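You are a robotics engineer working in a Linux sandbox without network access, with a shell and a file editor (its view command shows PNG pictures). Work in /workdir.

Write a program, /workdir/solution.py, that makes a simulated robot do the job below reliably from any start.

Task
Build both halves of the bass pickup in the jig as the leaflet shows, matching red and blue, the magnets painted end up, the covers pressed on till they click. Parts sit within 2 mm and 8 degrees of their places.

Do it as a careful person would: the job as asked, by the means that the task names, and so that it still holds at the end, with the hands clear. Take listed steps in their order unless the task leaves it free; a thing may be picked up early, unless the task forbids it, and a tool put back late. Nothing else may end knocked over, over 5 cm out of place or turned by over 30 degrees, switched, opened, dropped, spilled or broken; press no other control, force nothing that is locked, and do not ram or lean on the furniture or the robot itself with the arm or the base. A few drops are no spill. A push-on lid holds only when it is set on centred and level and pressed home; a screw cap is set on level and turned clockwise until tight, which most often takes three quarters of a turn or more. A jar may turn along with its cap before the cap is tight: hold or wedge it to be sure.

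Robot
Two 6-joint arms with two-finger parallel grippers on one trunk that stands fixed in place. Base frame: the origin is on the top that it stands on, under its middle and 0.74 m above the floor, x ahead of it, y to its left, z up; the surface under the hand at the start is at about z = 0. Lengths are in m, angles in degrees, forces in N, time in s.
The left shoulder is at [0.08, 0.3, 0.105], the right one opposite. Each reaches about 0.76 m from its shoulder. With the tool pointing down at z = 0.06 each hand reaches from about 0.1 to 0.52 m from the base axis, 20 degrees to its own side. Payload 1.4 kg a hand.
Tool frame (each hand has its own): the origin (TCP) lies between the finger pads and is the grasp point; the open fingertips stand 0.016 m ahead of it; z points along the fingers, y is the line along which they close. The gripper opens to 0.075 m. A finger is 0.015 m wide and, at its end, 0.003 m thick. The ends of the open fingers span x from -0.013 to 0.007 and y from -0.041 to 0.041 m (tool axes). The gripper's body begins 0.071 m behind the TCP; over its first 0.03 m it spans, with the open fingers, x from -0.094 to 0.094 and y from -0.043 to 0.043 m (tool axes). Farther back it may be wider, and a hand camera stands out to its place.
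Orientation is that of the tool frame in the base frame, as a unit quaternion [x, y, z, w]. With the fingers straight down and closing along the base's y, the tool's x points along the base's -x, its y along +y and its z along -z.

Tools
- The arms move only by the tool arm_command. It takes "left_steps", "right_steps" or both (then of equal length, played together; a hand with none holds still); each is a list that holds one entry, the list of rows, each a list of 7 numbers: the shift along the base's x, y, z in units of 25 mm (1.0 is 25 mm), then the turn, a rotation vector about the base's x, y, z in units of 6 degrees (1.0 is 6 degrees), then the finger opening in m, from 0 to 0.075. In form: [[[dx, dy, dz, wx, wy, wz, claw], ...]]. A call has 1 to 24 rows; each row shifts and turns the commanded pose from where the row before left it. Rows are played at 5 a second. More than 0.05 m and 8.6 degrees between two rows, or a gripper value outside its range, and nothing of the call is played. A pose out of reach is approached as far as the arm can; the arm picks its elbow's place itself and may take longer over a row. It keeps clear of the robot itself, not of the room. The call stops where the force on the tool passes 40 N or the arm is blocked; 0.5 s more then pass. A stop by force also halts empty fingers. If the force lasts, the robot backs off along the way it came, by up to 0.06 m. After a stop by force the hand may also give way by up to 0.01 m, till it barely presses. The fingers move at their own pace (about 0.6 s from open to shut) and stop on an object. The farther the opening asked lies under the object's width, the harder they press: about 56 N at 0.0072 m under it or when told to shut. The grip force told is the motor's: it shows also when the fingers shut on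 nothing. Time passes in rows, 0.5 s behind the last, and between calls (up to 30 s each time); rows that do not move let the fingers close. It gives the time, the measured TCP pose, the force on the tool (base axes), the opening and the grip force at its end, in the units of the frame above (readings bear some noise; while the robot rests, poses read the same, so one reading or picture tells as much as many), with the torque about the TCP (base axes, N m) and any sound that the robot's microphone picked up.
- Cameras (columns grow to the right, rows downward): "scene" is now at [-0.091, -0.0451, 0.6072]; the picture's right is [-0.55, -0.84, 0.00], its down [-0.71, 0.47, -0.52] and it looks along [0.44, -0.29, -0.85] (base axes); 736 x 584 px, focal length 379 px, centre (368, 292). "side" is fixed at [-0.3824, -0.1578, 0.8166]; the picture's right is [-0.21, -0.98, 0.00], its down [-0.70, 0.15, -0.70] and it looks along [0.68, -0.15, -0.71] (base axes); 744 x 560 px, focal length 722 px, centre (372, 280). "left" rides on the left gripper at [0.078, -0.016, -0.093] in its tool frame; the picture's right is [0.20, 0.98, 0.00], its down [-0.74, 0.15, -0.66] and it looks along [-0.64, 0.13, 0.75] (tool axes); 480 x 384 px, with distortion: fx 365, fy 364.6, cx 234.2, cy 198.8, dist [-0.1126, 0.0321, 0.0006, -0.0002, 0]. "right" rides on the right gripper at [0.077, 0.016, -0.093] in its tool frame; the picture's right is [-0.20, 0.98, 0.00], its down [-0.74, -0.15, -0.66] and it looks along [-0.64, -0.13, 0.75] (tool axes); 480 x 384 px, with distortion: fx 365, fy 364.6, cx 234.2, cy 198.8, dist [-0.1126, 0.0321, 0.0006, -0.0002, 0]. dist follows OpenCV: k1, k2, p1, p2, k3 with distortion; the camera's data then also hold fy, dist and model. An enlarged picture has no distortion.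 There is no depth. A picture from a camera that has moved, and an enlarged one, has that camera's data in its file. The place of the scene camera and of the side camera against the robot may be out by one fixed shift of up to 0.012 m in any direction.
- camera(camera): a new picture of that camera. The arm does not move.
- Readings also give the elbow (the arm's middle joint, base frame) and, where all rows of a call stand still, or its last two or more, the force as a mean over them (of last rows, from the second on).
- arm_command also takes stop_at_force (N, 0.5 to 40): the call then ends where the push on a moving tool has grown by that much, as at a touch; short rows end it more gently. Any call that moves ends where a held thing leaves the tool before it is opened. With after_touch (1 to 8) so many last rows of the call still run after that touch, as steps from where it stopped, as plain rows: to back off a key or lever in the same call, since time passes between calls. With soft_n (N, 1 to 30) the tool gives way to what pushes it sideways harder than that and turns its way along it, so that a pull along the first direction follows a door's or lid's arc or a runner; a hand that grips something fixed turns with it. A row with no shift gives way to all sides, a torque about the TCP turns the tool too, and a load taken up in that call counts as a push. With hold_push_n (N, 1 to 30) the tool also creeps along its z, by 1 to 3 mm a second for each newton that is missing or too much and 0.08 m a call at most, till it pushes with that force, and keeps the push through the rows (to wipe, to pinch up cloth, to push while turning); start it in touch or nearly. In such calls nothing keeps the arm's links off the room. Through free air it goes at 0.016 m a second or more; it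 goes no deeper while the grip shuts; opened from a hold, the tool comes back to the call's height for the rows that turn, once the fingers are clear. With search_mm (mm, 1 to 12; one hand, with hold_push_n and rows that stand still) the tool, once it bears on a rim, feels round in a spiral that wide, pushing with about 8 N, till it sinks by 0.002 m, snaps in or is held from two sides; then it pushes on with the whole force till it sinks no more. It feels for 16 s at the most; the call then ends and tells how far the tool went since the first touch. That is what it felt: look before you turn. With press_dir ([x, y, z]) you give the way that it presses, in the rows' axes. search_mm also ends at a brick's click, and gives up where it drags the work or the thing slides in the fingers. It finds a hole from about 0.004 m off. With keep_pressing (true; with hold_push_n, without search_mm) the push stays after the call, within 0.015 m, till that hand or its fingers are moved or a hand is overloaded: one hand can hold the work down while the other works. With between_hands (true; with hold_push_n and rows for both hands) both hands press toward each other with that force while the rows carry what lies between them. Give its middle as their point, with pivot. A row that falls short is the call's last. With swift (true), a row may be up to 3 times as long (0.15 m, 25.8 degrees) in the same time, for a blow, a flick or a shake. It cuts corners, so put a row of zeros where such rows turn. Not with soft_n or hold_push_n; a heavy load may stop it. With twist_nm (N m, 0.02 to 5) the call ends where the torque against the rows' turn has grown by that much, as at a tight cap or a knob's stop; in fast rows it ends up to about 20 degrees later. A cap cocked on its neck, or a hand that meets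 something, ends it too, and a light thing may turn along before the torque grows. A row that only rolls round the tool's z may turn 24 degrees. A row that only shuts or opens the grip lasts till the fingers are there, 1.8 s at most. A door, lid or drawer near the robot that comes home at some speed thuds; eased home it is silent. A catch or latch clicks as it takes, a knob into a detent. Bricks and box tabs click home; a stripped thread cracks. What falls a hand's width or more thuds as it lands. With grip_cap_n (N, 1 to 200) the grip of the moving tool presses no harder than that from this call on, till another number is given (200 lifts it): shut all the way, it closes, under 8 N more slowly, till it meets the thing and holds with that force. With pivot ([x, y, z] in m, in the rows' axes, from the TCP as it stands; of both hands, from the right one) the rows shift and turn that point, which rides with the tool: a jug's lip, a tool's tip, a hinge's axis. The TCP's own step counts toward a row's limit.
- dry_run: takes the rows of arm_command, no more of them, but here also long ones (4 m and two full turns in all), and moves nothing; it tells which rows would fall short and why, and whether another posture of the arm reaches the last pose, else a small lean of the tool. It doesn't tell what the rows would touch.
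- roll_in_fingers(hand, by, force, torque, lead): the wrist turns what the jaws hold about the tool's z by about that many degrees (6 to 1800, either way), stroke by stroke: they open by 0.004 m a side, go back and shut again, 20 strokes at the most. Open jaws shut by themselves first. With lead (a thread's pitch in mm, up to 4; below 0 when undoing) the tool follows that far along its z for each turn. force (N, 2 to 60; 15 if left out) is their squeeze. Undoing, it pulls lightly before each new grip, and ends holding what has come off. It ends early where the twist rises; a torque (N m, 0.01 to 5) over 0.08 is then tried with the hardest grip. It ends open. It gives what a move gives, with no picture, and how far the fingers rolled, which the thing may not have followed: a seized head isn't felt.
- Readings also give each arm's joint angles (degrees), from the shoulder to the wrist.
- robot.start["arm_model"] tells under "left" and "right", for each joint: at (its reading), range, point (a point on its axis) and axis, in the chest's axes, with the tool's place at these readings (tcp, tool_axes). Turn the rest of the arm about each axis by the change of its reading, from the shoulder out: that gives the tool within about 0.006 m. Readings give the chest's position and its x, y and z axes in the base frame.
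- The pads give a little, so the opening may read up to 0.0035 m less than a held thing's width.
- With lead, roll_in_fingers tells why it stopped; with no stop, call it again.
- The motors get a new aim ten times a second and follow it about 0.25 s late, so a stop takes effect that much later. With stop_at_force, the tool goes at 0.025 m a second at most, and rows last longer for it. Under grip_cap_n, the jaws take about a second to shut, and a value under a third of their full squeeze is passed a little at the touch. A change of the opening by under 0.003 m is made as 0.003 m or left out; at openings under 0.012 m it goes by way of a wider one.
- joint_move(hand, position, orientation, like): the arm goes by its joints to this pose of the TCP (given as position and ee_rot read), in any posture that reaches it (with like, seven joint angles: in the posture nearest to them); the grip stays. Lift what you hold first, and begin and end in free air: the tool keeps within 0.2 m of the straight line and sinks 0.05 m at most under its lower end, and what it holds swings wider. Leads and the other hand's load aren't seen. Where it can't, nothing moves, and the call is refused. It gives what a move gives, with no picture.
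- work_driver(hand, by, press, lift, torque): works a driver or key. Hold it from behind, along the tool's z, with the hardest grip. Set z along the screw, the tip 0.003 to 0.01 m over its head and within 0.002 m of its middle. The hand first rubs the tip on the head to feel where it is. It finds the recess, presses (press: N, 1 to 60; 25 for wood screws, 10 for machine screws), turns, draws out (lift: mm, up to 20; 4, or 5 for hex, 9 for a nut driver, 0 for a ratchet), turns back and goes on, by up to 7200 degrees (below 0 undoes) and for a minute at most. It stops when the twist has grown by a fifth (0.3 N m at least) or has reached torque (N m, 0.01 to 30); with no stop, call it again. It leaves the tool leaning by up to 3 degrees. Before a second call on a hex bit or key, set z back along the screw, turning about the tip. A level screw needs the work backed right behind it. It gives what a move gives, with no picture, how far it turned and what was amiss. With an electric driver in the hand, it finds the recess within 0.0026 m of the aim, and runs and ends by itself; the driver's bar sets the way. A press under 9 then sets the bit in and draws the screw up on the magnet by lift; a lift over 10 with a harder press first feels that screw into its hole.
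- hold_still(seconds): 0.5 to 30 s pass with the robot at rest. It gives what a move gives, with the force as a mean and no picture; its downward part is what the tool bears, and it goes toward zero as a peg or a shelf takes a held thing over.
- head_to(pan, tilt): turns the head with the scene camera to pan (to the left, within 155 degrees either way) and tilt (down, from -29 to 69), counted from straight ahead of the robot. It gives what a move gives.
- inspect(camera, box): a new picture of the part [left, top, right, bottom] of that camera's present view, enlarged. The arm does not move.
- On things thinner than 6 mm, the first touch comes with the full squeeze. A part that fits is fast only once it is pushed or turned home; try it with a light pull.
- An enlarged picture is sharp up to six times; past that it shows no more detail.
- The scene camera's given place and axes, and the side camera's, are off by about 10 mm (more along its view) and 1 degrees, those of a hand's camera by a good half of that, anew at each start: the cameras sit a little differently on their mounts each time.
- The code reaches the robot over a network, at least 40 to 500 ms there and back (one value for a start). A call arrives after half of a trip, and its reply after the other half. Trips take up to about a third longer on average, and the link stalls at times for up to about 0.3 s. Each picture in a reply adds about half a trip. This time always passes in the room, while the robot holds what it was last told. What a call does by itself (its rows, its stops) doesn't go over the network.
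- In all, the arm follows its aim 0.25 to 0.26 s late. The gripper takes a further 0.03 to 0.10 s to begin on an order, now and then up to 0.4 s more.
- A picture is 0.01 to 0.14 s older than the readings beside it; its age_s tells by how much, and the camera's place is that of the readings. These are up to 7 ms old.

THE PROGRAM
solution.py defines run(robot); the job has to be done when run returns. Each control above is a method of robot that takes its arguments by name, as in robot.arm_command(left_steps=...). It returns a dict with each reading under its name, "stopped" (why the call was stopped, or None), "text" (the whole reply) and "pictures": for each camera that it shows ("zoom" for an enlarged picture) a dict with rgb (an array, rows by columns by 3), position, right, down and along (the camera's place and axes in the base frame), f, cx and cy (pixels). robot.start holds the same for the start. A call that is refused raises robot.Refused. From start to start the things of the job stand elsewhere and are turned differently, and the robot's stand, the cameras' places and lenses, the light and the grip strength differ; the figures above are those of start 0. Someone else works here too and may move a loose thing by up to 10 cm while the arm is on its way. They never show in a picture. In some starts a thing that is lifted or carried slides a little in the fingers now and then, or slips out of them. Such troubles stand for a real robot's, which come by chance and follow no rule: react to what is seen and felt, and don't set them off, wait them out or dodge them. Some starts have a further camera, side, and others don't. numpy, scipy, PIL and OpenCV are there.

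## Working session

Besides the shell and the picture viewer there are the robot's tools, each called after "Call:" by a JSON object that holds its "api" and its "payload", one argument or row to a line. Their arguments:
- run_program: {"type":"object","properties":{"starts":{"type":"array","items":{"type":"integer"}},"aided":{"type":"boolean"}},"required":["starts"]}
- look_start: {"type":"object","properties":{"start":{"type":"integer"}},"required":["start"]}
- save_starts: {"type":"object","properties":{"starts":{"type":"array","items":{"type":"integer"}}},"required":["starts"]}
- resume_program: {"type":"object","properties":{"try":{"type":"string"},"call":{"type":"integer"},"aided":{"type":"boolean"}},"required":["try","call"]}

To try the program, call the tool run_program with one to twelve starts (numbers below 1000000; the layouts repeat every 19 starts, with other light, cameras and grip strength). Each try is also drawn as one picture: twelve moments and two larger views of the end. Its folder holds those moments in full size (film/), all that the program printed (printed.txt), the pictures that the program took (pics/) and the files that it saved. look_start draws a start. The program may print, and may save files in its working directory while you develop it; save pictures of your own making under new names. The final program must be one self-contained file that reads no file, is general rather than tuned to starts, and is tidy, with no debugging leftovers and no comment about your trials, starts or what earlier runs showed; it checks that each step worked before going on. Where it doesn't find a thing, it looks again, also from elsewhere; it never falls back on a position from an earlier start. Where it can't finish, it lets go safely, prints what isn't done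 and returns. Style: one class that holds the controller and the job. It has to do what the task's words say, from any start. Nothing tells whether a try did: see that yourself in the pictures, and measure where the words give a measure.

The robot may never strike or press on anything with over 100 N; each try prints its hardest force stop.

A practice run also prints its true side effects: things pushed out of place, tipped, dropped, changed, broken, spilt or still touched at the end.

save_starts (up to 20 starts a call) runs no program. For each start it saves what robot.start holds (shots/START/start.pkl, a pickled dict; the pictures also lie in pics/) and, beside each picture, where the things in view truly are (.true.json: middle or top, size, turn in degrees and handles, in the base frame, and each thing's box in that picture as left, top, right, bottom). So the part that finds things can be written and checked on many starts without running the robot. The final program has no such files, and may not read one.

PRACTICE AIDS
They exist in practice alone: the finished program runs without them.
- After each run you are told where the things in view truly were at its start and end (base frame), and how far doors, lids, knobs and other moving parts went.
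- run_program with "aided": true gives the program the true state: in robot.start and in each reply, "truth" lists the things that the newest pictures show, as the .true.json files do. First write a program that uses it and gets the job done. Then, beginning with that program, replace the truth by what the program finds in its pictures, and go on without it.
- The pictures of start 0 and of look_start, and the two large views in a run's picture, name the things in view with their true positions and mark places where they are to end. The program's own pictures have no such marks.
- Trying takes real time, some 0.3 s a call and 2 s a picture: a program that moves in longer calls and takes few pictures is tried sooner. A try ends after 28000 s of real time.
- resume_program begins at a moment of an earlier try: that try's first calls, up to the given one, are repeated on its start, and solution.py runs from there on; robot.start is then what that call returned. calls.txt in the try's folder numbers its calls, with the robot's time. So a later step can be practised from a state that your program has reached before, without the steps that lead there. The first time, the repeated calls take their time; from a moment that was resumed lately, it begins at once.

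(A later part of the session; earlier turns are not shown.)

```bash
cd /workdir && cat src/o_plan.py src/p_job.py
```

```text
    # ------------------------------------------------------------ planning

    def jig_bodies(self):
        slab = planes(apply(self.jig, box(*SIZES["jig"][:2], 0, JIG_TOP)))
        return [slab, *bracket_bodies(self.jig), *(body_of(part, self.jig) for part in self.built)]

    def tall_obstacles(self, arm):
        """The robot's other parts, the leaflet and the wall behind it, each with a margin."""
        other = self.arms[arm is self.arms[0]]
        bodies = [grown(body, 4) for body in self.trunk] + [grown(planes(balls_at(other, PARKED, 75)[:, :3]), 45)]
        if self.leaflet is not None:
            bodies += [grown(planes(apply(self.leaflet, LEAFLET)), 10),
                       planes(apply(self.leaflet @ pose(y=700), box(2000, 500, -500, 1500)))]
        return bodies

    def obstacles(self, arm, without=None):
        return (self.tall_obstacles(arm) + self.jig_bodies()
                + [body_of(thing) for thing in self.loose if thing is not without])

    def room_at(self, arm, tool, gap, obstacles, lift=CARRY_HEIGHT):
        """The clearance on the way straight down to a tool pose; below zero if the arm can't go that way."""
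        low = posture_for(arm, tool)
        high = None if low is None else solve(arm, raised(tool, lift), low)
        if high is None:
            return -1.0
        balls = np.vstack([balls_at(arm, low + share * (high - low), gap) for share in (0, 0.2, 1)])
        return min(clearance(balls, obstacles), np.abs(arm.limits - low[:, None]).min() / DEG / 2)

    def approach(self, seat, hold, obstacles):
        """The pose in which a part that is held so goes best into its seat, or None."""
        turns = (0, 180, 20, -20, 160, -160) if seat.kind == "magnet" else (0, 180)
        options = []
        for turn in turns:
            goal = seat_pose(seat, self.jig) @ pose(rz=turn * DEG)
            room = self.room_at(self.builder, goal @ inv(hold), 45, obstacles, ENTRY_DEPTHS[seat.kind] + 25)
            options.append((min(room, 12) - (turn % 180 > 0), goal))
        room, goal = max(options, key=lambda option: option[0])
        return goal if room > 3 else None

    def plans(self, thing, seat, arms):
        """The ways to take a thing, the best first. A direct one lets it go into the seat as it is held."""
        obstacles = {arm.name: self.obstacles(arm, thing) for arm in arms}
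        tall, queue = self.tall_obstacles(self.builder), []
        for grasp in grasps(thing):
            for arm in arms:
                direct = grasp.plain and arm is self.builder and seat is not None
                cost = grasp.cost + RELAY_COST * (not direct) + 20 * (arm is not self.builder)
                heapq.heappush(queue, (cost, len(queue), False, SimpleNamespace(**vars(grasp), arm=arm, direct=direct)))
        while queue:
            cost, order, checked, plan = heapq.heappop(queue)
            if checked:
                yield plan
                continue
            tool = thing.pose @ inv(plan.hold)
            room = self.room_at(plan.arm, tool, plan.opening, obstacles[plan.arm.name])
            if room > 1:
                if plan.direct and self.approach(seat, plan.hold, tall) is None:
                    plan.direct, cost = False, cost + RELAY_COST
                cost += 80 * sum(norm(coordinates(inv(tool) @ failed) * LEVER) < 45 for failed in self.shunned)
                heapq.heappush(queue, (cost + 100 / min(room, 15), order, True, plan))

    def free_spots(self, arm, seat):
        """Poses in which the arm can set its load down so that the builder can take it well, the nearest first."""
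        load, obstacles = arm.load, self.obstacles(arm)
        table = planes(np.vstack([self.tabletop, (0, 0), *(other.points[0, :2] for other in self.arms)]))
        places = np.mgrid[0:600:20, -700:700:20, 5:6].reshape(3, -1).T
        room = np.min([outside(body, places) for body in obstacles], axis=0) - SIZES[load.kind][0]
        reach = norm(places[:, :2] - self.builder.points[0, :2], axis=1)
        cost = (norm(places - self.tool(arm)[:3, 3], axis=1) / 10 + np.abs(reach - 300) / 5 - np.minimum(room, 45)
                + 3 * np.maximum(outside(table, places[:, :2]) + 25, 0))
        usable = (room > 15) & (reach > 170) & (reach < 430) & (outside(table, places[:, :2]) < 0)
        for x, y, _ in places[usable][np.argsort(cost[usable])][:60]:
            bearing = np.arctan2(y - arm.points[0, 1], x - arm.points[0, 0])
            for turn in np.radians([0, 30, -30, 60, -60, 90, -90]):
                goal = pose(x, y, rz=bearing + turn - heading(inv(arm.hold) @ DOWN))
                if self.room_at(arm, goal @ inv(arm.hold), arm.gap + 16, obstacles) > 5:
                    plan = next(self.plans(make_thing(load.kind, load.colour, goal), seat, [self.builder]), None)
                    if plan and (plan.direct or seat is None):
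                        yield goal

    def routes(self, arm, goal):
        """Paths to a posture that keep clear of everything known, the shortest first."""
        start, obstacles = arm.angles, self.obstacles(arm)

        def room(angles):
            balls = balls_at(arm, angles, max(arm.gap, arm.opening))
            if arm.load is not None:
                balls = np.vstack([balls, carried(part_balls(arm.load.kind), tool_pose(arm, angles) @ arm.hold)])
            return clearance(balls, obstacles)

        def swung(posture, like):
            return np.r_[like[0], posture[1:5], like[5]]

        shapes = [posture_for(arm, pose(*arm.points[0, :2] + (radius, 0), height) @ DOWN)
                  for radius, height in ((320, 90), (230, 90), (300, 150), (160, 130))] + [PARKED]
        middle = (start + goal) / 2
        detours = [[]] + [[swung(shape, like)] for shape in shapes[:-1] for like in (middle, goal, start)]
        detours += [[swung(shape, start * roll), swung(shape, goal * roll)]
                    for shape in shapes for roll in (np.ones(6), np.arange(6) < 5)]
        least = min(room(start), room(goal))
        for needed in (min(8, least - 1), min(0, least - 3)):
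            for stops in detours:
                path = [step for a, b in zip([start, *stops], [*stops, goal]) for step in level_path(arm, a, b)]
                if all(room(angles) > needed for angles in path):
                    yield path

    def reaches(self, arm, path):
        """Whether the robot would follow these postures to the end."""
        commands = [path[i] - arm.offset for i in np.unique(np.linspace(0, len(path) - 1, 24).round().astype(int))]
        steps = [[row for row, _ in self.rows(arm, commands, split=False)]]
        return "fall short" not in self.robot.dry_run(**{arm.name + "_steps": steps})["text"]

    def travel(self, arm, tool, descent=0.0):
        """Takes the tool to a pose from which it can go down that far. Returns whether there was a way."""
        goal = posture_for(arm, tool)
        down = None if goal is None else straight_path(arm, goal, raised(tool, -descent))
        for path in islice(self.routes(arm, goal), 4) if down else ():
            if self.reaches(arm, path + down):
                self.move(arm, path)
                return True
        return False

    def park(self, arm):
        if np.abs(arm.angles - PARKED).max() > 8 * DEG:
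            path = None if self.jig is None else next(self.routes(arm, PARKED), None)
            self.move(arm, path or level_path(arm, arm.angles, PARKED))

    def engage(self, arm):
        """Gets an arm ready to work, with the other one out of its way."""
        self.park(self.arms[arm is self.arms[0]])
        if not arm.sightings:
            self.calibrate(arm)

    # ------------------------------------------------------------ handling parts

    def hover(self, thing, seat):
        """Brings an open hand over a thing, and returns the plan for taking it."""
        for plan in islice(self.plans(thing, seat, self.arms), 30):
            self.engage(plan.arm)
            plan.arm.opening = float(plan.opening)
            if self.travel(plan.arm, raised(thing.pose @ inv(plan.hold), CARRY_HEIGHT), CARRY_HEIGHT):
                return plan
        raise Setback(f"there is no way to take the {thing.kind}")

    def pick(self, thing, seat):
        """Takes a loose thing and lifts it."""
        for _ in range(3):
            plan = self.hover(thing, seat)
            arm = plan.arm
            self.relocate(arm, thing, 6)
            self.note(self.look(arm), self.fingers(arm) + self.trunk)
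            if self.room_at(arm, thing.pose @ inv(plan.hold), plan.opening, self.obstacles(arm, thing), 40) > 0.5:
                break
        self.shunned.append(thing.pose @ inv(plan.hold))
        self.settle(arm, raised(thing.pose @ inv(plan.hold), 15), 3)
        self.relocate(arm, thing, 2)
        self.settle(arm, thing.pose @ inv(plan.hold))
        self.set_fingers(arm, 0, grip_cap_n=GRIP)
        if not -4 < arm.gap - plan.width < 1.5:
            raise Setback(f"the fingers missed the {thing.kind}")
        self.loose = [other for other in self.loose if other is not thing]
        arm.load, arm.hold = thing, plan.hold
        self.shunned.pop()
        self.rise(arm, CARRY_HEIGHT)
        return plan

    def let_go(self, arm):
        thing, arm.load = arm.load, None
        self.set_fingers(arm, min(arm.gap + 12, 75))
        self.rise(arm, max(30, 80 - self.tool(arm)[2, 3]))
        return thing

    def put_down(self, arm, seat):
        """Sets the load down upright where it can be taken well."""
        self.measure_hold(arm, doubt=3)
        for goal in islice(self.free_spots(arm, seat), 12):
            if self.travel(arm, raised(goal @ inv(arm.hold), CARRY_HEIGHT), CARRY_HEIGHT):
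                self.measure_hold(arm, doubt=3)
                self.settle(arm, raised(goal, 5) @ inv(arm.hold), 1.5)
                self.nudge(arm, self.tool(arm), raised(self.tool(arm), -8), (0, 0.5, 9, 9), speed=0.08, free=False)
                arm.load.pose = levelled(self.tool(arm) @ arm.hold, 0)
                self.loose.append(self.let_go(arm))
                return
        raise Setback(f"there is no room to set the {arm.load.kind} down")

    def fetch(self, seat):
        """Gets a part for the seat into the builder's hand, held so that it can go in."""
        def wanted(thing):
            return (thing.kind, thing.colour) == (seat.kind, seat.colour)

        def bother(thing):
            return norm(thing.pose[:2, 3] - seat_pose(seat, self.jig)[:2, 3]) + 2000 * max(0, 1.45 - thing.trust)

        for _ in range(6):
            if not any(map(wanted, self.loose)):
                self.search(wanted)
            thing = min(filter(wanted, self.loose), key=bother)
            riders = [other for other in self.loose if other.kind == "magnet" and floor_under(other.pose[:3, 3], [thing])]
            plan = self.pick(riders[0], None) if riders else self.pick(thing, seat)
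            if plan.direct:
                return
            self.put_down(plan.arm, None if riders else seat)
        raise Setback(f"the {seat.kind} could not be taken in a way that fits the jig")

    def insert(self, seat):
        """Guides the builder's load into its seat, measuring both in each picture, and lets go of it."""
        arm, load, depth = self.builder, self.builder.load, ENTRY_DEPTHS[seat.kind]
        goal, jig = self.approach(seat, arm.hold, self.tall_obstacles(arm)), self.jig
        if goal is None or not self.travel(arm, raised(goal, max(depth + 18, CARRY_HEIGHT - goal[2, 3])) @ inv(arm.hold)):
            raise Setback(f"the {seat.kind} can't be brought to the jig as it is held")

        def measure(first=False):
            nonlocal goal, jig
            view = self.look(arm, apply(jig, (*NESTS[seat.half], 28)), 130 if first else 110)
            self.measure_hold(arm, None if first else view, 3 if first else 1)
            jig = self.measure_jig(arm, view, jig, load, first)
            if seat.base is not None:
                self.measure_seated(view, jig, seat.base, self.fingers(arm) + [body_of(load)])
            goal = turned_like(seat.kind, seat_pose(seat, jig), load.pose)
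            return coordinates(inv(goal) @ load.pose)

        measure(first=True)
        release = 5.0 if seat.kind == "magnet" else 0.0
        for _ in range(4):
            for _ in range(3):
                self.straight(arm, raised(goal, depth + 3) @ inv(arm.hold), 0.3)
                miss = measure()
                if abs(miss[2] - depth - 3) < 1.5 and np.abs(miss[3:]).max() < DEG:
                    break
            for _ in range(8):
                if not self.nudge(arm, load.pose, raised(goal, depth), (np.inf, 0.25, 0.25, 0.25)):
                    break
                measure()
            self.nudge(arm, load.pose, raised(goal, depth - 3.5), (0, np.inf, np.inf, np.inf), speed=0.06, free=False)
            miss = measure()
            if miss[2] < depth - 1 or norm(miss[:2]) < 1.2:
                self.straight(arm, raised(goal, release or -3) @ inv(arm.hold), 0.15, free=False)
                miss = measure()
                if miss[2] < SEATED[seat.kind] and norm(miss[:2]) < 2 and norm(miss[3:5]) < 3 * DEG:
                    self.let_go(arm)
                    return
        raise Setback(f"the {seat.kind} would not go in")

    def check_seat(self, seat):
        """Looks whether a part sits in the seat, and if so counts it as built."""
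        arm, part = self.builder, make_thing(seat.kind, seat.colour, seat_pose(seat, self.jig))
        view = self.look(arm, apply(self.jig, (*NESTS[seat.half], 28)), 110)
        jig = self.measure_jig(arm, view, self.jig, part, True)
        part.pose = seat_pose(seat, np.eye(4))
        if self.measure_seated(view, jig, part, self.fingers(arm)) < 0.5:
            raise Setback(f"the {seat.kind} does not sit in its place")
        self.built.append(part)
        return part

    def press(self, seat):
        """Presses on a cover's top with both fingertips until it clicks."""
        arm, hold = self.builder, inv(pose(1, 0, SIZES["cover"][2] + FINGERTIP) @ DOWN)
        goal = turned_like("cover", seat_pose(seat, self.jig), self.tool(arm) @ hold)
        arm.opening = 16.0
        self.settle(arm, raised(goal, 14) @ inv(hold), 2)
        view = self.look(arm, goal[:3, 3], 110)
        jig = self.measure_jig(arm, view, self.jig, make_thing("cover", None, raised(goal, 1)), True)
        goal = turned_like("cover", seat_pose(seat, jig), goal)
        self.settle(arm, raised(goal, 6) @ inv(hold))
        self.nudge(arm, self.tool(arm), goal @ inv(hold), 0.5, speed=0.08, free=False)
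        rest, heard = arm.command, False
        lead = -jacobian(arm, links(arm, arm.angles), goal[:3, 3])[2] / STIFFNESS
        forces = np.arange(2, 48, 2.0)
        for stage in forces[:20].reshape(-1, 2):
            heard = "click" in self.play(arm, [rest + lead * force for force in stage[[0, 1, 1, 1]]])["text"]
            if heard or arm.force[2] > 31:
                break
        self.play(arm, [rest + lead * force for force in np.linspace(stage[1], 0, 6)])
        self.rise(arm, 30)
        if not heard:
            raise Setback("the cover did not click")

    def recover(self):
        """Brings both arms back to a known state, empty or with the load lifted."""
        for arm in self.arms:
            self.regain(arm)
            if arm.load is not None and arm.gap < 3:
                arm.load = None
            if arm.load is None and arm.opening == 0:
                self.set_fingers(arm, min(arm.gap + 12, 75))
            if self.tool(arm)[2, 3] < 75:
                self.rise(arm, 85 - self.tool(arm)[2, 3])

    def install(self, kind, colour, half, base, offset):
        """Puts one part into its seat, at that offset from the base part or the jig."""
        seat = SimpleNamespace(kind=kind, colour=colour, half=half, base=base, offset=offset)
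        for attempt in range(4):
            try:
                if attempt:
                    self.recover()
                    for arm in self.arms:
                        if arm.load is not None:
                            self.put_down(arm, seat)
                    self.loose = []
                self.fetch(seat)
                self.insert(seat)
                if kind == "cover":
                    self.press(seat)
                return self.check_seat(seat)
            except Setback as setback:
                print(f"Setback: {setback}")
        raise Failure("too many setbacks")

    def build(self):
        """The leaflet's steps, in its order."""
        self.search(lambda thing: True)
        self.builder = min(self.arms, key=lambda arm: norm(arm.points[0, :2] - self.jig[:2, 3]))
        self.engage(self.builder)
        plates = {half: self.install("plate", None, half, None, pose(*NESTS[half], JIG_TOP)) for half in NESTS}
        coils = {half: self.install("coil", half, half, plates[half], pose(z=PLATE_FLOOR)) for half in NESTS}
        for half in NESTS:
            for x in HOLES:
                self.install("magnet", half, half, coils[half], pose(x))
        for half in NESTS:
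            self.install("cover", None, half, coils[half], pose(z=SIZES["plate"][2] - PLATE_FLOOR))
        self.park(self.builder)
```

```bash
cd /workdir && cat dev/hooks.py dev/mk.sh dev/view.py dev/shots.py dev/tools.py dev/replay.py dev/test_plan.py dev/test_spot.py
```

```text
import pickle, time, traceback, sys
np.set_printoptions(precision=1,suppress=True,linewidth=200)
U=np.array([1,1,1,1/DEG,1/DEG,1/DEG])
_fit_edges,_fit_around=fit_edges,fit_around
DEV=SimpleNamespace(depth=0,shares=[],me=None)
def _rec(view,model,f,blockers,guess):
    DEV.shares.append(f.share)
    if hasattr(view,'shot'):
        eye=view.pose[:3,3];P=apply(f.pose,model(apply(inv(f.pose),eye))[:,:3])
        view.shot['fits'].append(dict(pose=f.pose,guess=guess,share=f.share,px=project(view,apply(inv(view.pose),P[~hidden(P,blockers,eye)])).astype(np.float32)))
def fit_edges(view,model,guess,spread,reaches,blockers=(),anchor=None):
    f=_fit_edges(view,model,guess,spread,reaches,blockers,anchor)
    if not DEV.depth: _rec(view,model,f,blockers,guess)
    return f
def fit_around(view,model,guess,spread,reaches,blockers=(),*a,**k):
    DEV.depth+=1;f=_fit_around(view,model,guess,spread,reaches,blockers,*a,**k);DEV.depth-=1
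    _rec(view,model,f,blockers,guess);return f
class Spy:
    def __init__(s,r): s.r=r;s.start=r.start;s.Refused=r.Refused;s.n=0;s.t=0;s.truth=None
    def __getattr__(s,name):
        def call(**k):
            s.n+=1;r=getattr(s.r,name)(**k);s.t=r.get('t',s.t)
            if r.get('pictures') and 'truth' in r: s.truth=r['truth']['things'] if isinstance(r['truth'],dict) else r['truth']
            if name in('arm_command','joint_move','hold_still'):
                for l in r['text'].split('\n'):
                    if not l.startswith(('t:','left_','right_','chest','head pan','left joints allow','right joints allow')): DEV.me.log('TEXT',l[:300])
            if name=='dry_run' and 'fall short' in r['text']: DEV.me.log('DRY',r['text'][:160].replace('\n','|'))
            return r
        return call
class Dev(PickupBuilder):
    def __init__(s,robot):
        DEV.me=s;s.shots=[];s.states={};super().__init__(Spy(robot))
    def log(s,*a): print('%d/%.0f'%(s.robot.n,s.robot.t),*a)
    def tr(s,kind,p):
        L=[t for t in s.robot.truth or [] if t['name'].endswith(kind)]
        if not L: return ''
        t=min(L,key=lambda t:norm(np.array(t['centre'])*1000-p));return 'true %s %s %s'%([round(x*1000) for x in (*t['centre'][:2],t['foot_top_z'][0])],t['yaw'],t['tilt'])
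    def look(s,arm,point=None,span=None):
        v=super().look(arm,point,span);tags=[f.name for f in traceback.extract_stack()[-6:-1] if f.name not in('look_at',)]
        v.shot=dict(n=s.robot.n,t=s.robot.t,tag=' '.join(dict.fromkeys(tags[-3:])),cam=v.pose,tool=s.tool(arm),gap=arm.gap,fits=[],truth=s.robot.truth,fingers=s.fingers(arm),load=arm.load and (arm.load.kind,arm.load.colour));s.shots.append(v.shot);return v
    def search(s,w):
        s.log('SEARCH');super().search(w);s.log(' found',' '.join('%s%s(%.0f,%.0f,%.0f|%.1f)'%((t.colour or '_')[0],t.kind[:3],*t.pose[:3,3],t.trust) for t in s.loose))
    def sight_jig(s,arm):
        super().sight_jig(arm);s.log(' cal',arm.name,'%.2f'%DEV.shares[-1],arm.offset/DEG,coordinates(s.jig)*U,arm.mount[:3,3])
    def hover(s,thing,seat):
        p=super().hover(thing,seat);G=inv(p.hold)@DOWN;s.log(' hover',thing.kind,thing.pose[:3,3],p.arm.name,'direct' if p.direct else 'RELAY','tilt %.0f'%(lean(thing.pose@G)/DEG),'open',p.opening,'cost %.0f'%p.cost,'q',(p.arm.angles/DEG).round());return p
    def relocate(s,arm,thing,doubt):
        T=thing.pose
        try: super().relocate(arm,thing,doubt)
        finally: s.log('  reloc %.2f'%DEV.shares[-1],coordinates(inv(T)@s.shots[-1]['fits'][-1]['pose'])*U,'z %.1f'%thing.pose[2,3],s.tr(thing.kind,T[:3,3]))
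    def measure_hold(s,arm,view=None,*a,**k):
        H=arm.hold
        try: super().measure_hold(arm,view,*a,**k)
        finally:
            s.hs=DEV.shares[-1]
            if view is None: s.log('  hold %.2f'%s.hs,np.r_[arm.hold[:3,3]-H[:3,3],coordinates(arm.hold@inv(H))[3:]/DEG],'gap %.1f'%arm.gap)
    def measure_jig(s,arm,view,jig,new,thorough=False):
        J=super().measure_jig(arm,view,jig,new,thorough)
        if arm.load is not None:
            g=turned_like(new.kind,seat_pose(s.seat,J),new.pose);s.log('   m %.2f %.2f'%(s.hs,DEV.shares[-1]),coordinates(inv(g)@new.pose)*U,'F',arm.force,s.tr(new.kind,new.pose[:3,3]+[0,0,8]))
        return J
    def insert(s,seat):
        s.seat=seat;return super().insert(seat)
    def check_seat(s,seat,*a):
        p=None
        try: p=super().check_seat(seat,*a);return p
        finally: s.log('  CHECK %.2f %.2f'%tuple(DEV.shares[-2:]),p and coordinates(inv(seat_pose(seat,np.eye(4)))@p.pose)*U,s.tr(seat.kind,seat_pose(seat,s.jig)[:3,3]))
    def put_down(s,arm,seat):
        super().put_down(arm,seat);s.log(' put down',s.loose[-1].pose[:3,3])
    def play(s,arm,c,**k):
        r=super().play(arm,c,**k)
        if sys._getframe(1).f_code.co_name=='press': s.log('   press F',arm.force,s.tool(arm)[:3,3],'lean %.1f'%(lean(s.tool(arm)@DOWN)/DEG),'lead',(arm.command-arm.motors)/DEG)
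        return r
    def install(s,kind,colour,half,*a):
        s.log('INSTALL',kind,half);return super().install(kind,colour,half,*a)
def run(robot):
    e=Dev(robot);t=time.time()
    try: getattr(e,'work',e.build)()
    except Exception: print(traceback.format_exc())
    e.log('END built',len(e.built),'real %.0f cpu %.0f'%(time.time()-t,time.process_time()))
    pickle.dump(e.shots,open('shots.pkl','wb'));print(' '*3000)
cd /workdir && cat src/[a-y]_*.py dev/hooks.py > solution.py && python3 -c "import solution" && wc -l solution.py
import sys,pickle,glob,cv2,numpy as np
sys.path.insert(0,'/workdir/tmp');from mont import mont
# usage: view.py scale cols run:n1,n2 ...
import os
if os.path.exists('/workdir/tmp/a.png'): os.remove('/workdir/tmp/a.png')
sys.path.insert(0,'/workdir/dev');from shots import load
sc=float(sys.argv[1]);ims=[]
for a in sys.argv[3:]:
    r,ns=a.split(':');S=load(r)
    for n in ns.split(','):
        raw=n.endswith('r');n=int(n.rstrip('r'));im=cv2.imread(S[n]['file']);im=cv2.resize(im,None,fx=sc,fy=sc,interpolation=cv2.INTER_AREA if sc<1 else cv2.INTER_CUBIC);s=S.get(n,dict(fits=[],tag=''))
        for k,f in enumerate([] if raw else s['fits']):
            for u in f['px']: cv2.circle(im,tuple(int(x) for x in np.clip(((u+.5)*sc-.5)*16,-1e6,1e6)),12,[(0,255,0),(255,255,0),(255,0,255),(0,255,255)][k%4],-1,cv2.LINE_AA,4)
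        cv2.putText(im,'%s:%d %s %s'%(r,n,s['tag'].split(' ')[-1],' '.join('%.2f'%f['share'] for f in s['fits'][:4])),(3,12),0,.4,(0,255,255),1);ims.append(im)
mont(ims,'/workdir/tmp/a.png',int(sys.argv[2]))
import glob,pickle,json,cv2
def load(r):
    d='/workdir/runs/'+r.replace('_','_start');S=pickle.load(open(d+'/shots.pkl','rb'))
    F=[f for f in sorted(glob.glob(d+'/pics/*.png'),key=lambda f:int(f.split('/')[-1].split('_')[0])) if '/000_' not in f and json.load(open(f[:-4]+'.json'))['position'][2]<.5]
    assert len(F)==len(S),(len(F),len(S))
    for s,f in zip(S,F): s['file']=f
    return {s['n']:s for s in S}
def pic(s):
    p=json.load(open(s['file'][:-4]+'.json'));p['rgb']=cv2.imread(s['file'])[:,:,::-1].copy();return p
import sys,glob,pickle,json,os
sys.path[:0]=['/workdir/tmp','/workdir/dev']
from mont import mont
_s=''.join(open(_f).read() for _f in sorted(glob.glob('/workdir/src/[a-y]_*.py')));open('/workdir/tmp/all.py','w').write(_s);exec(compile(_s,'/workdir/tmp/all.py','exec'))
np.set_printoptions(precision=2,suppress=True,linewidth=200)
U=np.array([1,1,1,1/DEG,1/DEG,1/DEG])
def drawv(view,items,s=1,blockers=(),crop=None):
    im=cv2.resize(np.clip(view.rgb[:,:,::-1],0,255).astype(np.uint8),None,fx=s,fy=s,interpolation=cv2.INTER_CUBIC)
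    cols=[(0,255,0),(255,255,0),(255,0,255),(0,255,255)];al=[]
    for k,(T,model) in enumerate(items):
        P=apply(T,model(inv(T)[:3,3])[:,:3]);P=P[~hidden(P,blockers)]
        for u in project(view,P):
            cv2.circle(im,tuple(int(x) for x in ((u+.5)*s-.5)*16),12,cols[k%4],-1,cv2.LINE_AA,4);al.append(u*s)
    if crop:
        c=np.clip(np.mean(al,0)-np.array(crop)/2,0,np.array(im.shape[1::-1])-crop).astype(int);im=im[c[1]:c[1]+crop[1],c[0]:c[0]+crop[0]].copy()
    return im
def shape_fit(groups,model,d,keys,reps=3,spread=(50,50,50,.3,.3,.3)):
    """groups: list of dict(items=[(view,arg)],T,anchor); model(eye,d,arg)"""
    from scipy.optimize._numdiff import approx_derivative
    d=dict(d);nk=len(keys)
    for rep in range(reps):
        obs=[]
        for gi,g in enumerate(groups):
            eye=inv(g['T'])[:3,3]
            for v,arg in g['items']:
                e,vis=model(eye,d,arg);e=moved(e,g['T']);px,ac,ok=find_edges(v,e,max(2,(reps-rep)*2))
                obs.append((gi,v,arg,eye,px,ac,ok&vis&in_picture(v,project(v,e[:,:3]))))
        def res(x):
            dd=dict(d,**dict(zip(keys,x)));r=[];Ts=[g['T']@pose(*x[nk+6*i:][:6]/[1,1,1,100,100,100]) for i,g in enumerate(groups)]
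            for gi,v,arg,eye,px,ac,ok in obs: r.append(((project(v,apply(Ts[gi],model(eye,dd,arg)[0][:,:3]))-px)*ac).sum(1)[ok])
            return np.concatenate(r+[coordinates(inv(g['anchor'])@T)/spread*.3 for g,T in zip(groups,Ts)])
        sp=np.zeros((sum(o[-1].sum() for o in obs)+6*len(groups),nk+6*len(groups)));sp[:,:nk]=1;k=0
        for o in obs: sp[k:k+o[-1].sum(),nk+6*o[0]:][:,:6]=1;k+=o[-1].sum()
        for i in range(len(groups)): sp[k+6*i:k+6*i+6,nk+6*i:][:,:6]=1
        jac=lambda x:approx_derivative(res,x,method='2-point',abs_step=1e-4,sparsity=sp).toarray()
        r=least_squares(res,np.r_[[d[k] for k in keys],np.zeros(6*len(groups))],jac=jac,loss='cauchy',f_scale=.5*(reps-rep),max_nfev=15)
        d.update(zip(keys,r.x))
        for i,g in enumerate(groups): g['T']=g['T']@pose(*r.x[nk+6*i:][:6]/[1,1,1,100,100,100])
    print({k:round(float(v),2) for k,v in d.items()},'med',np.median(np.abs(r.fun)).round(3),'inl',(np.abs(r.fun)<.7).mean().round(2))
    return d
def show(s,scale=1.0,crop=None,fits=None):
    v=make_view(s['pic']);v.rgb=s['pic']['rgb']
    im=cv2.resize(v.rgb[:,:,::-1],None,fx=scale,fy=scale,interpolation=cv2.INTER_CUBIC);al=[]
    for k,f in enumerate((s['fits'] if fits is None else fits).values()):
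        for u in f['px']:
            cv2.circle(im,tuple(int(x) for x in ((u+.5)*scale-.5)*16),12,[(0,255,0),(255,255,0),(255,0,255),(0,255,255)][k%4],-1,cv2.LINE_AA,4)
            if k==0: al.append(u*scale)
    if crop:
        c=np.clip((np.mean(al,0) if al else np.array(im.shape[1::-1])/2)-np.array(crop)/2,0,np.array(im.shape[1::-1])-crop).astype(int);im=im[c[1]:c[1]+crop[1],c[0]:c[0]+crop[0]].copy()
    cv2.putText(im,'%.0f %s'%(s['t'],s['tag']),(3,14),0,.5,(0,255,255),1)
    return im
class FakeRobot:
    def __init__(s,d):
        s.files=[f for f in sorted(glob.glob(d+'/pics/*.png')) if not os.path.basename(f).startswith('000')]
    def nxt(s,key):
        f=s.files.pop(0);p=json.load(open(f[:-4]+'.json'));p['rgb']=cv2.imread(f)[:,:,::-1].copy();return {'pictures':{key:p}}
    def camera(s,camera): return s.nxt(camera)
    def inspect(s,**k): return s.nxt('zoom')
def get_overview(d):
    return PickupBuilder.overview(SimpleNamespace(robot=FakeRobot(d)),'scene')
def truth_of(start):
    out=[]
    for f in glob.glob(f'/workdir/shots/{start%19}/pics/*.true.json'):
        for t in json.load(open(f))['things']:
            if not any(t['name']==o['name'] and norm(np.subtract(t['centre'],o['centre']))<.003 for o in out): out.append(t)
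    return out
NAMES={'plate':'base plate','cover':'pickup cover','holder':'magnet holder'}
def nm(t): return NAMES.get(t.kind) or f'{t.colour} {t.kind}'
def truth_all(start):
    out=truth_of(start)
    for d in glob.glob('/workdir/runs/01[23]_*'):
        if int(d.split('start')[1])%19==start%19:
            for t in pickle.load(open(d+'/shots.pkl','rb'))[0]['truth']:
                if not any(t['name']==o['name'] and norm(np.subtract(t['centre'],o['centre']))<.003 for o in out): out.append(t)
    return out
def get_tiles(d):
    S=pickle.load(open(d+'/shots.pkl','rb'));plain=S[0]['pic'];zoom=3;size=np.array(plain['rgb'].shape[1::-1])
    whole=dict(plain);whole.update({k:zoom*plain[k] for k in('f','cx','cy')},rgb=cv2.resize(plain['rgb'],zoom*size))
    for s in S:
        if s['tag']=='tile':
            p=s['pic'];sc=whole['f']/p['f'];sh=[whole[k]-.5-sc*(p[k]-.5) for k in('cx','cy')]
            cv2.warpAffine(p['rgb'],np.c_[sc*np.eye(2),sh],zoom*size,whole['rgb'],borderMode=cv2.BORDER_TRANSPARENT)
    return make_view(whole)
exec(open('/workdir/dev/tools.py').read());exec(open('/workdir/dev/replay.py').read());import time
done=set()
for d in sorted(glob.glob('runs/01[23]_*'))[::-1]:
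    s=int(d.split('start')[1])
    if s%19 in done or (len(sys.argv)>1 and str(s%19) not in sys.argv): continue
    done.add(s%19)
    b=PickupBuilder(SimpleNamespace(start=pickle.load(open(f'shots/{s%19}/start.pkl','rb'))))
    c=f'tmp/world{s}.pkl'
    if not os.path.exists(c):
        v=get_overview(d) if '013' in d else get_tiles(d);J=spot_jig(v,jig_edges);b.jig=levelled(J,0);v.pose=b.jig@inv(J)@v.pose;b.leaflet=spot_leaflet(v);b.note(v,b.trunk)
        TR=truth_all(s);E=np.median([min((np.array(x['centre'][:2])*1000-t.pose[:2,3] for x in TR),key=norm) for t in b.loose],0);S=pose(*E)
        for t in b.loose: t.pose=S@t.pose
        pickle.dump((S@b.jig,S@b.leaflet,b.loose,b.tabletop),open(c,'wb'))
    b.jig,b.leaflet,b.loose,b.tabletop=pickle.load(open(c,'rb'))
    b.builder=min(b.arms,key=lambda arm:norm(arm.points[0,:2]-b.jig[:2,3]));out=[];t0=time.time()
    for t in sorted(b.loose,key=lambda t:(['plate','coil','magnet','cover','holder'].index(t.kind),t.colour!='red')):
        if t.kind=='holder': continue
        seat=SimpleNamespace(kind=t.kind,colour=t.colour,base=None,offset=pose(*NESTS[t.colour or 'blue'],21))
        p=next(b.plans(t,seat,b.arms),None)
        if p is None: out.append('NONE %s %s'%(t.kind,t.pose[:2,3].round()));continue
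        T=t.pose@inv(p.hold);room=b.room_at(p.arm,T,p.opening,b.obstacles(p.arm,t));b.loose=[o for o in b.loose if o is not t];arm=p.arm;x=''
        arm.load,arm.hold,arm.gap,arm.opening=t,p.hold,p.width,0;arm.angles=posture_for(arm,raised(T,52))
        g=b.approach(seat,p.hold,b.tall_obstacles(arm)) if p.direct else next(b.free_spots(arm,seat),None)
        if g is None: x='NOSPOT'
        else:
            q=posture_for(arm,levelled(g,54)@inv(p.hold));r=next(b.routes(arm,q),None)
            x='NOROUTE' if r is None else '' if len(r)==len(level_path(arm,arm.angles,q)) else 'via%.0f'%max(tool_pose(arm,a)[2,3] for a in r)
            if not p.direct: x+='->%d,%d'%tuple(g[:2,3])
        arm.load=None
        if p.cost>0 or x or room<8: out.append('%s%s(%.0f,%.0f t%.0f r%.0f%s)'%('' if arm is b.builder else 'H:',t.kind[:3],*t.pose[:2,3],lean(T@DOWN)/DEG,room,x and ' '+x))
    print(s%19,'%.0fs'%(time.time()-t0),' '.join(out),flush=True)
exec(open('/workdir/dev/tools.py').read());exec(open('/workdir/dev/replay.py').read());import time
G={};B={}
for d in sorted(glob.glob('runs/01[23]_*')):
    s=int(d.split('start')[1]);v=get_overview(d) if '013' in d else get_tiles(d);t0=time.time();TR=truth_all(s)
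    J=spot_jig(v);J0=pose(*J[:2,3],rz=heading(J));v.pose=J0@inv(J)@v.pose;t1=time.time()
    L=spot_leaflet(v);t2=time.time()
    bl=[planes(apply(J0,box(100,45,0,18)))]+([planes(apply(L,LEAFLET))] if L is not None else [])
    th=spot_things(v,bl);t3=time.time()
    print(s,L is not None and (coordinates(inv(J0)@L)*U).round()[[0,1,5]],end='')
    good=[];bad=[];E=[]
    for t in th:
        c=[(norm(np.array(x['centre'][:2])*1000-t.pose[:2,3]),i) for i,x in enumerate(TR) if x['name']==nm(t) and not x.get('hit')]
        if c and min(c)[0]<30: x=TR[min(c)[1]];x['hit']=1;G.setdefault(t.kind,[]).append((t.score,t.fit.share));good.append('%s%.2f'%(t.kind[:3],t.fit.share));E.append(np.array(x['centre'][:2])*1000-t.pose[:2,3])
        elif t.fit.share>.5: B.setdefault(t.kind,[]).append((t.score,t.fit.share));bad.append('%s%s%.2f(%.0f,%.0f)'%((t.colour or ' ')[0],t.kind[:3],t.fit.share,*t.pose[:2,3]))
    E=np.array(E);print('  ','spread',np.abs(E-np.median(E,0)).max().round(1),end='');print(' BAD',len(bad),' '.join(sorted(bad,key=lambda b:-float(b[4:8]))[:6]),'MISSED',[(x['name'],x['centre']) for x in TR if not x.get('hit') and 'leaf' not in x['name']])

for k in G: print(k,'good',np.array(sorted(G[k])[:6]).T,'bad',np.array(sorted(B.get(k,[]))).T)
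```

View /workdir/start0/pics/000_scene.png

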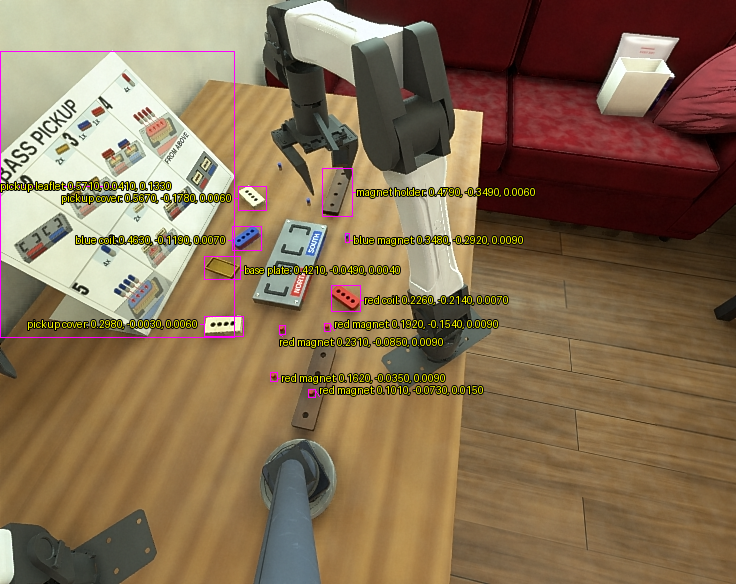

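```bash
cd /workdir && for s in 66 72 73; do echo == $s; grep -v '^ *$' runs/014_start$s/printed.txt | cut -c1-220 | head -90; done
```

```text
== 66
0/0 SEARCH
20/10  found _hol(136,199,0|1.6) _hol(465,373,0|1.7) _cov(279,-21,0|1.6) _cov(321,477,0|1.5) rcoi(495,216,0|1.8) bcoi(458,126,0|1.8) _pla(362,82,0|1.9) _pla(253,52,0|1.8) rmag(454,362,6|1.8) rmag(283,381,0|1.7) rmag(591,
24/28  cal left 0.62 [0. 0. 0. 0. 0. 0.] [ 346.1  203.5    0.     0.     0.  -136.5] [  86.6  -17.8 -106. ]
28/34  cal left 1.00 [ 0.   0.1  0.1  0.6  4.3 -0.3] [ 323.6  220.6    0.     0.     0.  -132.7] [  86.5  -18.1 -106.1]
31/39  cal left 0.99 [-0.   0.1  0.1  0.1  4.3 -2.9] [ 326.1  223.3    0.     0.     0.  -135.2] [  86.5  -18.1 -106.1]
31/39 INSTALL plate red
33/42  hover plate [345.1 102.1   0. ] left direct tilt 0 open 52 cost 0 q [34. 27. 83. 70. 90.  4.]
34/42   reloc 0.90 [-2.1  0.7 -0.1  0.1 -1.1  0.5] z -0.1 true [343, 91, 0] 150.0 0
37/46   reloc 0.88 [-1.6 -0.6 -1.9 -0.1 -1.7 -0. ] z -2.0 true [343, 91, 0] 150.0 0
44/58   hold 0.89 [-1.   0.8  1.3 -0.4  2.9 -0.5] gap 29.2
44/58    m 0.89 0.96 [-2.9  0.9 30.6 -1.1 -3.   0.5] F [ 1.6  0.  -1. ] true [364, 240, 52] -135.0 0
46/60    m 0.89 0.97 [ 0.8 -0.1  4.4 -0.6  0.2  0.2] F [0.7 0.1 0. ] true [360, 238, 24] -136.0 3
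48/62    m 0.98 0.83 [-0.  -0.8  6.4 -0.2  1.6 -0.4] F [-1.1 -0.4 -1.6] true [361, 239, 26] -136.0 3
50/64    m 0.95 0.86 [-0.1  0.1  5.8 -0.   0.1  0. ] F [-1.6  0.3  0.3] true [362, 239, 26] -136.0 2
52/66    m 0.96 0.86 [-0.3  0.2  5.9  0.1  0.1  0. ] F [-0.8 -1.2 -1.1] true [362, 239, 26] -136.0 2
54/68    m 0.95 0.84 [-0.4  0.2  5.9  0.1  0.1  0. ] F [-0.7 -0.3 -0.5] true [362, 239, 26] -136.0 2
56/70    m 0.96 0.91 [ 0.3 -0.8  0.7 -0.5 -0.6 -0.1] F [-0.8  0.6  1.5] true [361, 239, 22] -136.0 0
58/72    m 0.95 0.93 [ 0.3 -0.7  1.  -0.  -0.3  0. ] F [ 1.2 -0.2  3.5] true [361, 239, 22] -136.0 1
61/76   CHECK 0.86 0.73 [0. 0. 0. 0. 0. 0.] true [361, 239, 18] -136.0 4
61/76 INSTALL plate blue
64/83  hover magnet [239.8  64.4   3. ] left RELAY tilt 0 open 30 cost 0 q [53. 16. 96. 68. 89. -5.]
65/83   reloc 0.93 [ 2.2 -5.1  2.1 -0.7  1.  -0. ] z 5.1 true [239, 53, 3] 98.0 0
68/86   reloc 0.95 [-0.5  0.3  0.4 -0.6  0.9 -0. ] z 5.5 true [239, 53, 3] 98.0 0
72/93   hold 0.74 [-0.9 -0.2 -0.  -0.5  0.1 -0. ] gap 6.5
Traceback (most recent call last):
  File "solution.py", line 1427, in run
    try: getattr(e,'work',e.build)()
         ~~~~~~~~~~~~~~~~~~~~~~~~~^^
  File "solution.py", line 1340, in build
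    plates = {half: self.install("plate", None, half, None, pose(*NESTS[half], JIG_TOP)) for half in NESTS}
                    ~~~~~~~~~~~~^^^^^^^^^^^^^^^^^^^^^^^^^^^^^^^^^^^^^^^^^^^^^^^^^^^^^^^^
  File "solution.py", line 1424, in install
    s.log('INSTALL',kind,half);return super().install(kind,colour,half,*a)
                                      ~~~~~~~~~~~~~~~^^^^^^^^^^^^^^^^^^^^^
  File "solution.py", line 1326, in install
    self.fetch(seat)
    ~~~~~~~~~~^^^^^^
  File "solution.py", line 1228, in fetch
    self.put_down(plan.arm, None if riders else seat)
    ~~~~~~~~~~~~~^^^^^^^^^^^^^^^^^^^^^^^^^^^^^^^^^^^^
  File "solution.py", line 1418, in put_down
    super().put_down(arm,seat);s.log(' put down',s.loose[-1].pose[:3,3])
    ~~~~~~~~~~~~~~~~^^^^^^^^^^
  File "solution.py", line 1202, in put_down
    for goal in islice(self.free_spots(arm, seat), 12):
                ~~~~~~^^^^^^^^^^^^^^^^^^^^^^^^^^^^^^^^
  File "solution.py", line 1096, in free_spots
    + 3 * np.maximum(outside(table, places[:, :2]) + 25, 0))
                     ~~~~~~~^^^^^^^^^^^^^^^^^^^^^^
  File "solution.py", line 77, in outside
    return (points @ body[:, :3].T + body[:, 3]).max(axis=-1)
            ~~~~~~~^~~~~~~~~~~~~~~
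ValueError: matmul: Input operand 1 has a mismatch in its core dimension 0, with gufunc signature (n?,k),(k,m?)->(n?,m?) (size 3 is different from 2)
72/93 END built 1 real 138 cpu 14
== 72
0/0 SEARCH
1/3 TEXT left hand out of reach, approached as far as the arm can: row 14 (row 14: the arm can't take that pose from this posture; short by 0.017 m and 3.0 degrees)
Traceback (most recent call last):
  File "solution.py", line 1427, in run
    try: getattr(e,'work',e.build)()
         ~~~~~~~~~~~~~~~~~~~~~~~~~^^
  File "solution.py", line 1337, in build
    self.search(lambda thing: True)
    ~~~~~~~~~~~^^^^^^^^^^^^^^^^^^^^
  File "solution.py", line 1391, in search
    s.log('SEARCH');super().search(w);s.log(' found',' '.join('%s%s(%.0f,%.0f,%.0f|%.1f)'%((t.colour or '_')[0],t.kind[:3],*t.pose[:3,3],t.trust) for t in s.loose))
                    ~~~~~~~~~~~~~~^^^
  File "solution.py", line 934, in search
    for view, blockers in views():
                          ~~~~~^^
  File "solution.py", line 892, in fixed_views
    self.park(arm)
    ~~~~~~~~~^^^^^
  File "solution.py", line 1152, in park
    self.move(arm, path or level_path(arm, arm.angles, PARKED))
    ~~~~~~~~~^^^^^^^^^^^^^^^^^^^^^^^^^^^^^^^^^^^^^^^^^^^^^^^^^^
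  File "solution.py", line 799, in move
    raise Setback(f"the {arm.name} arm fell short of its goal")
<run_path>.Setback: the left arm fell short of its goal
1/3 END built 0 real 3 cpu 0
== 73
0/0 SEARCH
20/10  found _hol(168,-58,0|1.6) _hol(479,-402,0|1.4) _cov(341,-372,0|1.7) _cov(433,-38,0|1.7) rcoi(253,-306,0|1.6) bcoi(520,-263,0|1.8) _pla(320,135,0|1.8) _pla(741,-316,0|1.7) rmag(158,-45,6|1.7) rmag(369,-84,0|1.8) rm
24/24  cal right 0.99 [-0.  -0.1 -0.2 -2.6 -0.8  0.1] [ 363.8 -166.8    0.     0.     0.   -44.8] [ 72.7  15.6 -96.7]
27/29  cal right 1.00 [-0.  -0.  -0.3 -2.9 -0.7 -0.3] [ 365.8 -167.     0.     0.     0.   -44.3] [ 72.7  15.6 -96.7]
27/29 INSTALL plate red
29/33  hover plate [323.5 141.6   0. ] right direct tilt 18 open 52 cost 11 q [ 60.  59.  26.  81. 102.  43.]
30/33   reloc 0.76 [ 1.1  1.3  2.9 -0.3  0.8 -0.3] z 2.9 true [316, 138, 0] -165.0 0
35/40   reloc 0.86 [-0.8 -0.7  0.1  0.5  1.3 -0.2] z 3.0 true [316, 138, 0] -165.0 0
45/55   hold 0.83 [-1.1 -0.3  2.1 -0.6  1.1  1. ] gap 29.1
45/55    m 0.83 0.89 [ 1.8 -0.4 36.1  1.6  1.2 -0.4] F [0.2 0.4 0.5] true [325, -132, 55] 135.0 2
47/57    m 0.83 0.90 [ 0.3 -0.9  5.2 -0.4  0.4 -0.2] F [ 1.   0.  -0.5] true [323, -131, 24] 135.0 1
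49/59    m 0.83 0.88 [-0.2  0.4  9.2  0.4 -0.1  0. ] F [2.  0.3 0. ] true [323, -130, 28] 135.0 1
51/60    m 0.83 0.88 [-0.8 -0.   5.4 -0.3  0.1 -0. ] F [-1.  -0.9 -0.4] true [323, -130, 25] 135.0 1
53/62    m 0.85 0.89 [ 1.  -0.2  5.6 -0.3 -0.4 -0. ] F [-0.2 -0.5  0.3] true [324, -131, 24] 135.0 2
55/64    m 0.83 0.88 [-0.6  0.6  5.4 -0.1  0.1 -0. ] F [-0.8  0.  -1. ] true [323, -130, 25] 135.0 1
57/65    m 0.84 0.86 [-0.5  0.7  5.5 -0.1  0.1 -0. ] F [-1.1 -0.9 -0.3] true [324, -130, 25] 135.0 1
59/66    m 0.83 0.85 [-0.4  0.7  5.5 -0.1  0.1 -0. ] F [-1.8  0.3 -0.1] true [324, -130, 25] 135.0 1
61/68    m 0.83 0.88 [ 0.6  0.7  5.6 -0.  -0.3 -0. ] F [-0.2 -0.4 -0.6] true [324, -130, 25] 135.0 1
63/69    m 0.83 0.81 [ 0.3  0.8  5.5 -0.1 -0.2 -0. ] F [-0.8 -0.4 -0.1] true [324, -130, 25] 135.0 1
65/70    m 0.83 0.81 [ 0.3  0.8  5.6 -0.  -0.1 -0. ] F [ 0.3 -0.2  0.4] true [324, -130, 25] 135.0 1
67/72    m 0.83 0.83 [ 0.3  0.5  5.6 -0.1 -0.1 -0. ] F [ 0.1 -0.6 -0.8] true [324, -130, 25] 135.0 1
69/73    m 0.99 0.88 [ 1.1 -0.2  2.7 -0.4 -1.6  0.3] F [-0.4 -1.8  0.4] true [323, -131, 21] 135.0 1
71/75    m 0.88 0.88 [ 1.3 -0.6 -1.5 -0.3 -0.4  0.1] F [0.7 1.1 5.3] true [323, -131, 18] 135.0 1
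74/79   CHECK 0.79 0.87 [-0.4  0.1  0.   0.   0.  -0. ] true [324, -131, 18] 135.0 0
74/79 INSTALL plate blue
76/84  hover plate [ 751.3 -302.9    0. ] right RELAY tilt 50 open 52 cost 49 q [  2.  65.  27.  37. 100.   8.]
77/84   reloc 0.68 [-13.5   6.7  -2.6  -0.1   0.2  -0. ] z -2.6 true [735, -313, 0] -12.0 0
Setback: there is no way to take the plate
82/89 SEARCH
102/96  found _hol(174,-54,0|1.6) _hol(492,-393,0|1.5) _cov(439,-30,0|1.7) _cov(352,-365,0|1.7) rcoi(264,-301,0|1.6) bcoi(529,-253,0|1.8) _pla(747,-304,0|1.7) rmag(164,-41,6|1.7) rmag(376,-77,0|1.7) rmag(269,-48,0|1.7) r
105/113  hover plate [ 747.2 -303.9    0. ] right RELAY tilt 50 open 52 cost 49 q [  2.  61.  36.  33. 100.   8.]
106/113   reloc 0.83 [-3.6  4.6  3.3 -0.   0.  -0.4] z 3.3 true [735, -313, 0] -12.0 0
110/118   reloc 0.88 [ 0.5 -0.3 -0.7  0.1  0.8  0.4] z 2.5 true [735, -313, 0] -12.0 0
Setback: the right arm fell short of its goal
121/132   hold 1.00 [-1.5 -0.4  0.8  0.3 -0.9  0.2] gap 29.4
Traceback (most recent call last):
  File "solution.py", line 1427, in run
    try: getattr(e,'work',e.build)()
         ~~~~~~~~~~~~~~~~~~~~~~~~~^^
  File "solution.py", line 1340, in build
    plates = {half: self.install("plate", None, half, None, pose(*NESTS[half], JIG_TOP)) for half in NESTS}
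                    ~~~~~~~~~~~~^^^^^^^^^^^^^^^^^^^^^^^^^^^^^^^^^^^^^^^^^^^^^^^^^^^^^^^^
  File "solution.py", line 1424, in install
    s.log('INSTALL',kind,half);return super().install(kind,colour,half,*a)
                                      ~~~~~~~~~~~~~~~^^^^^^^^^^^^^^^^^^^^^
  File "solution.py", line 1324, in install
    self.put_down(arm, seat)
    ~~~~~~~~~~~~~^^^^^^^^^^^
  File "solution.py", line 1418, in put_down
    super().put_down(arm,seat);s.log(' put down',s.loose[-1].pose[:3,3])
    ~~~~~~~~~~~~~~~~^^^^^^^^^^
  File "solution.py", line 1202, in put_down
    for goal in islice(self.free_spots(arm, seat), 12):
                ~~~~~~^^^^^^^^^^^^^^^^^^^^^^^^^^^^^^^^
  File "solution.py", line 1096, in free_spots
    + 3 * np.maximum(outside(table, places[:, :2]) + 25, 0))
                     ~~~~~~~^^^^^^^^^^^^^^^^^^^^^^
  File "solution.py", line 77, in outside
    return (points @ body[:, :3].T + body[:, 3]).max(axis=-1)
            ~~~~~~~^~~~~~~~~~~~~~~
ValueError: matmul: Input operand 1 has a mismatch in its core dimension 0, with gufunc signature (n?,k),(k,m?)->(n?,m?) (size 3 is different from 2)
121/132 END built 1 real 214 cpu 21
```

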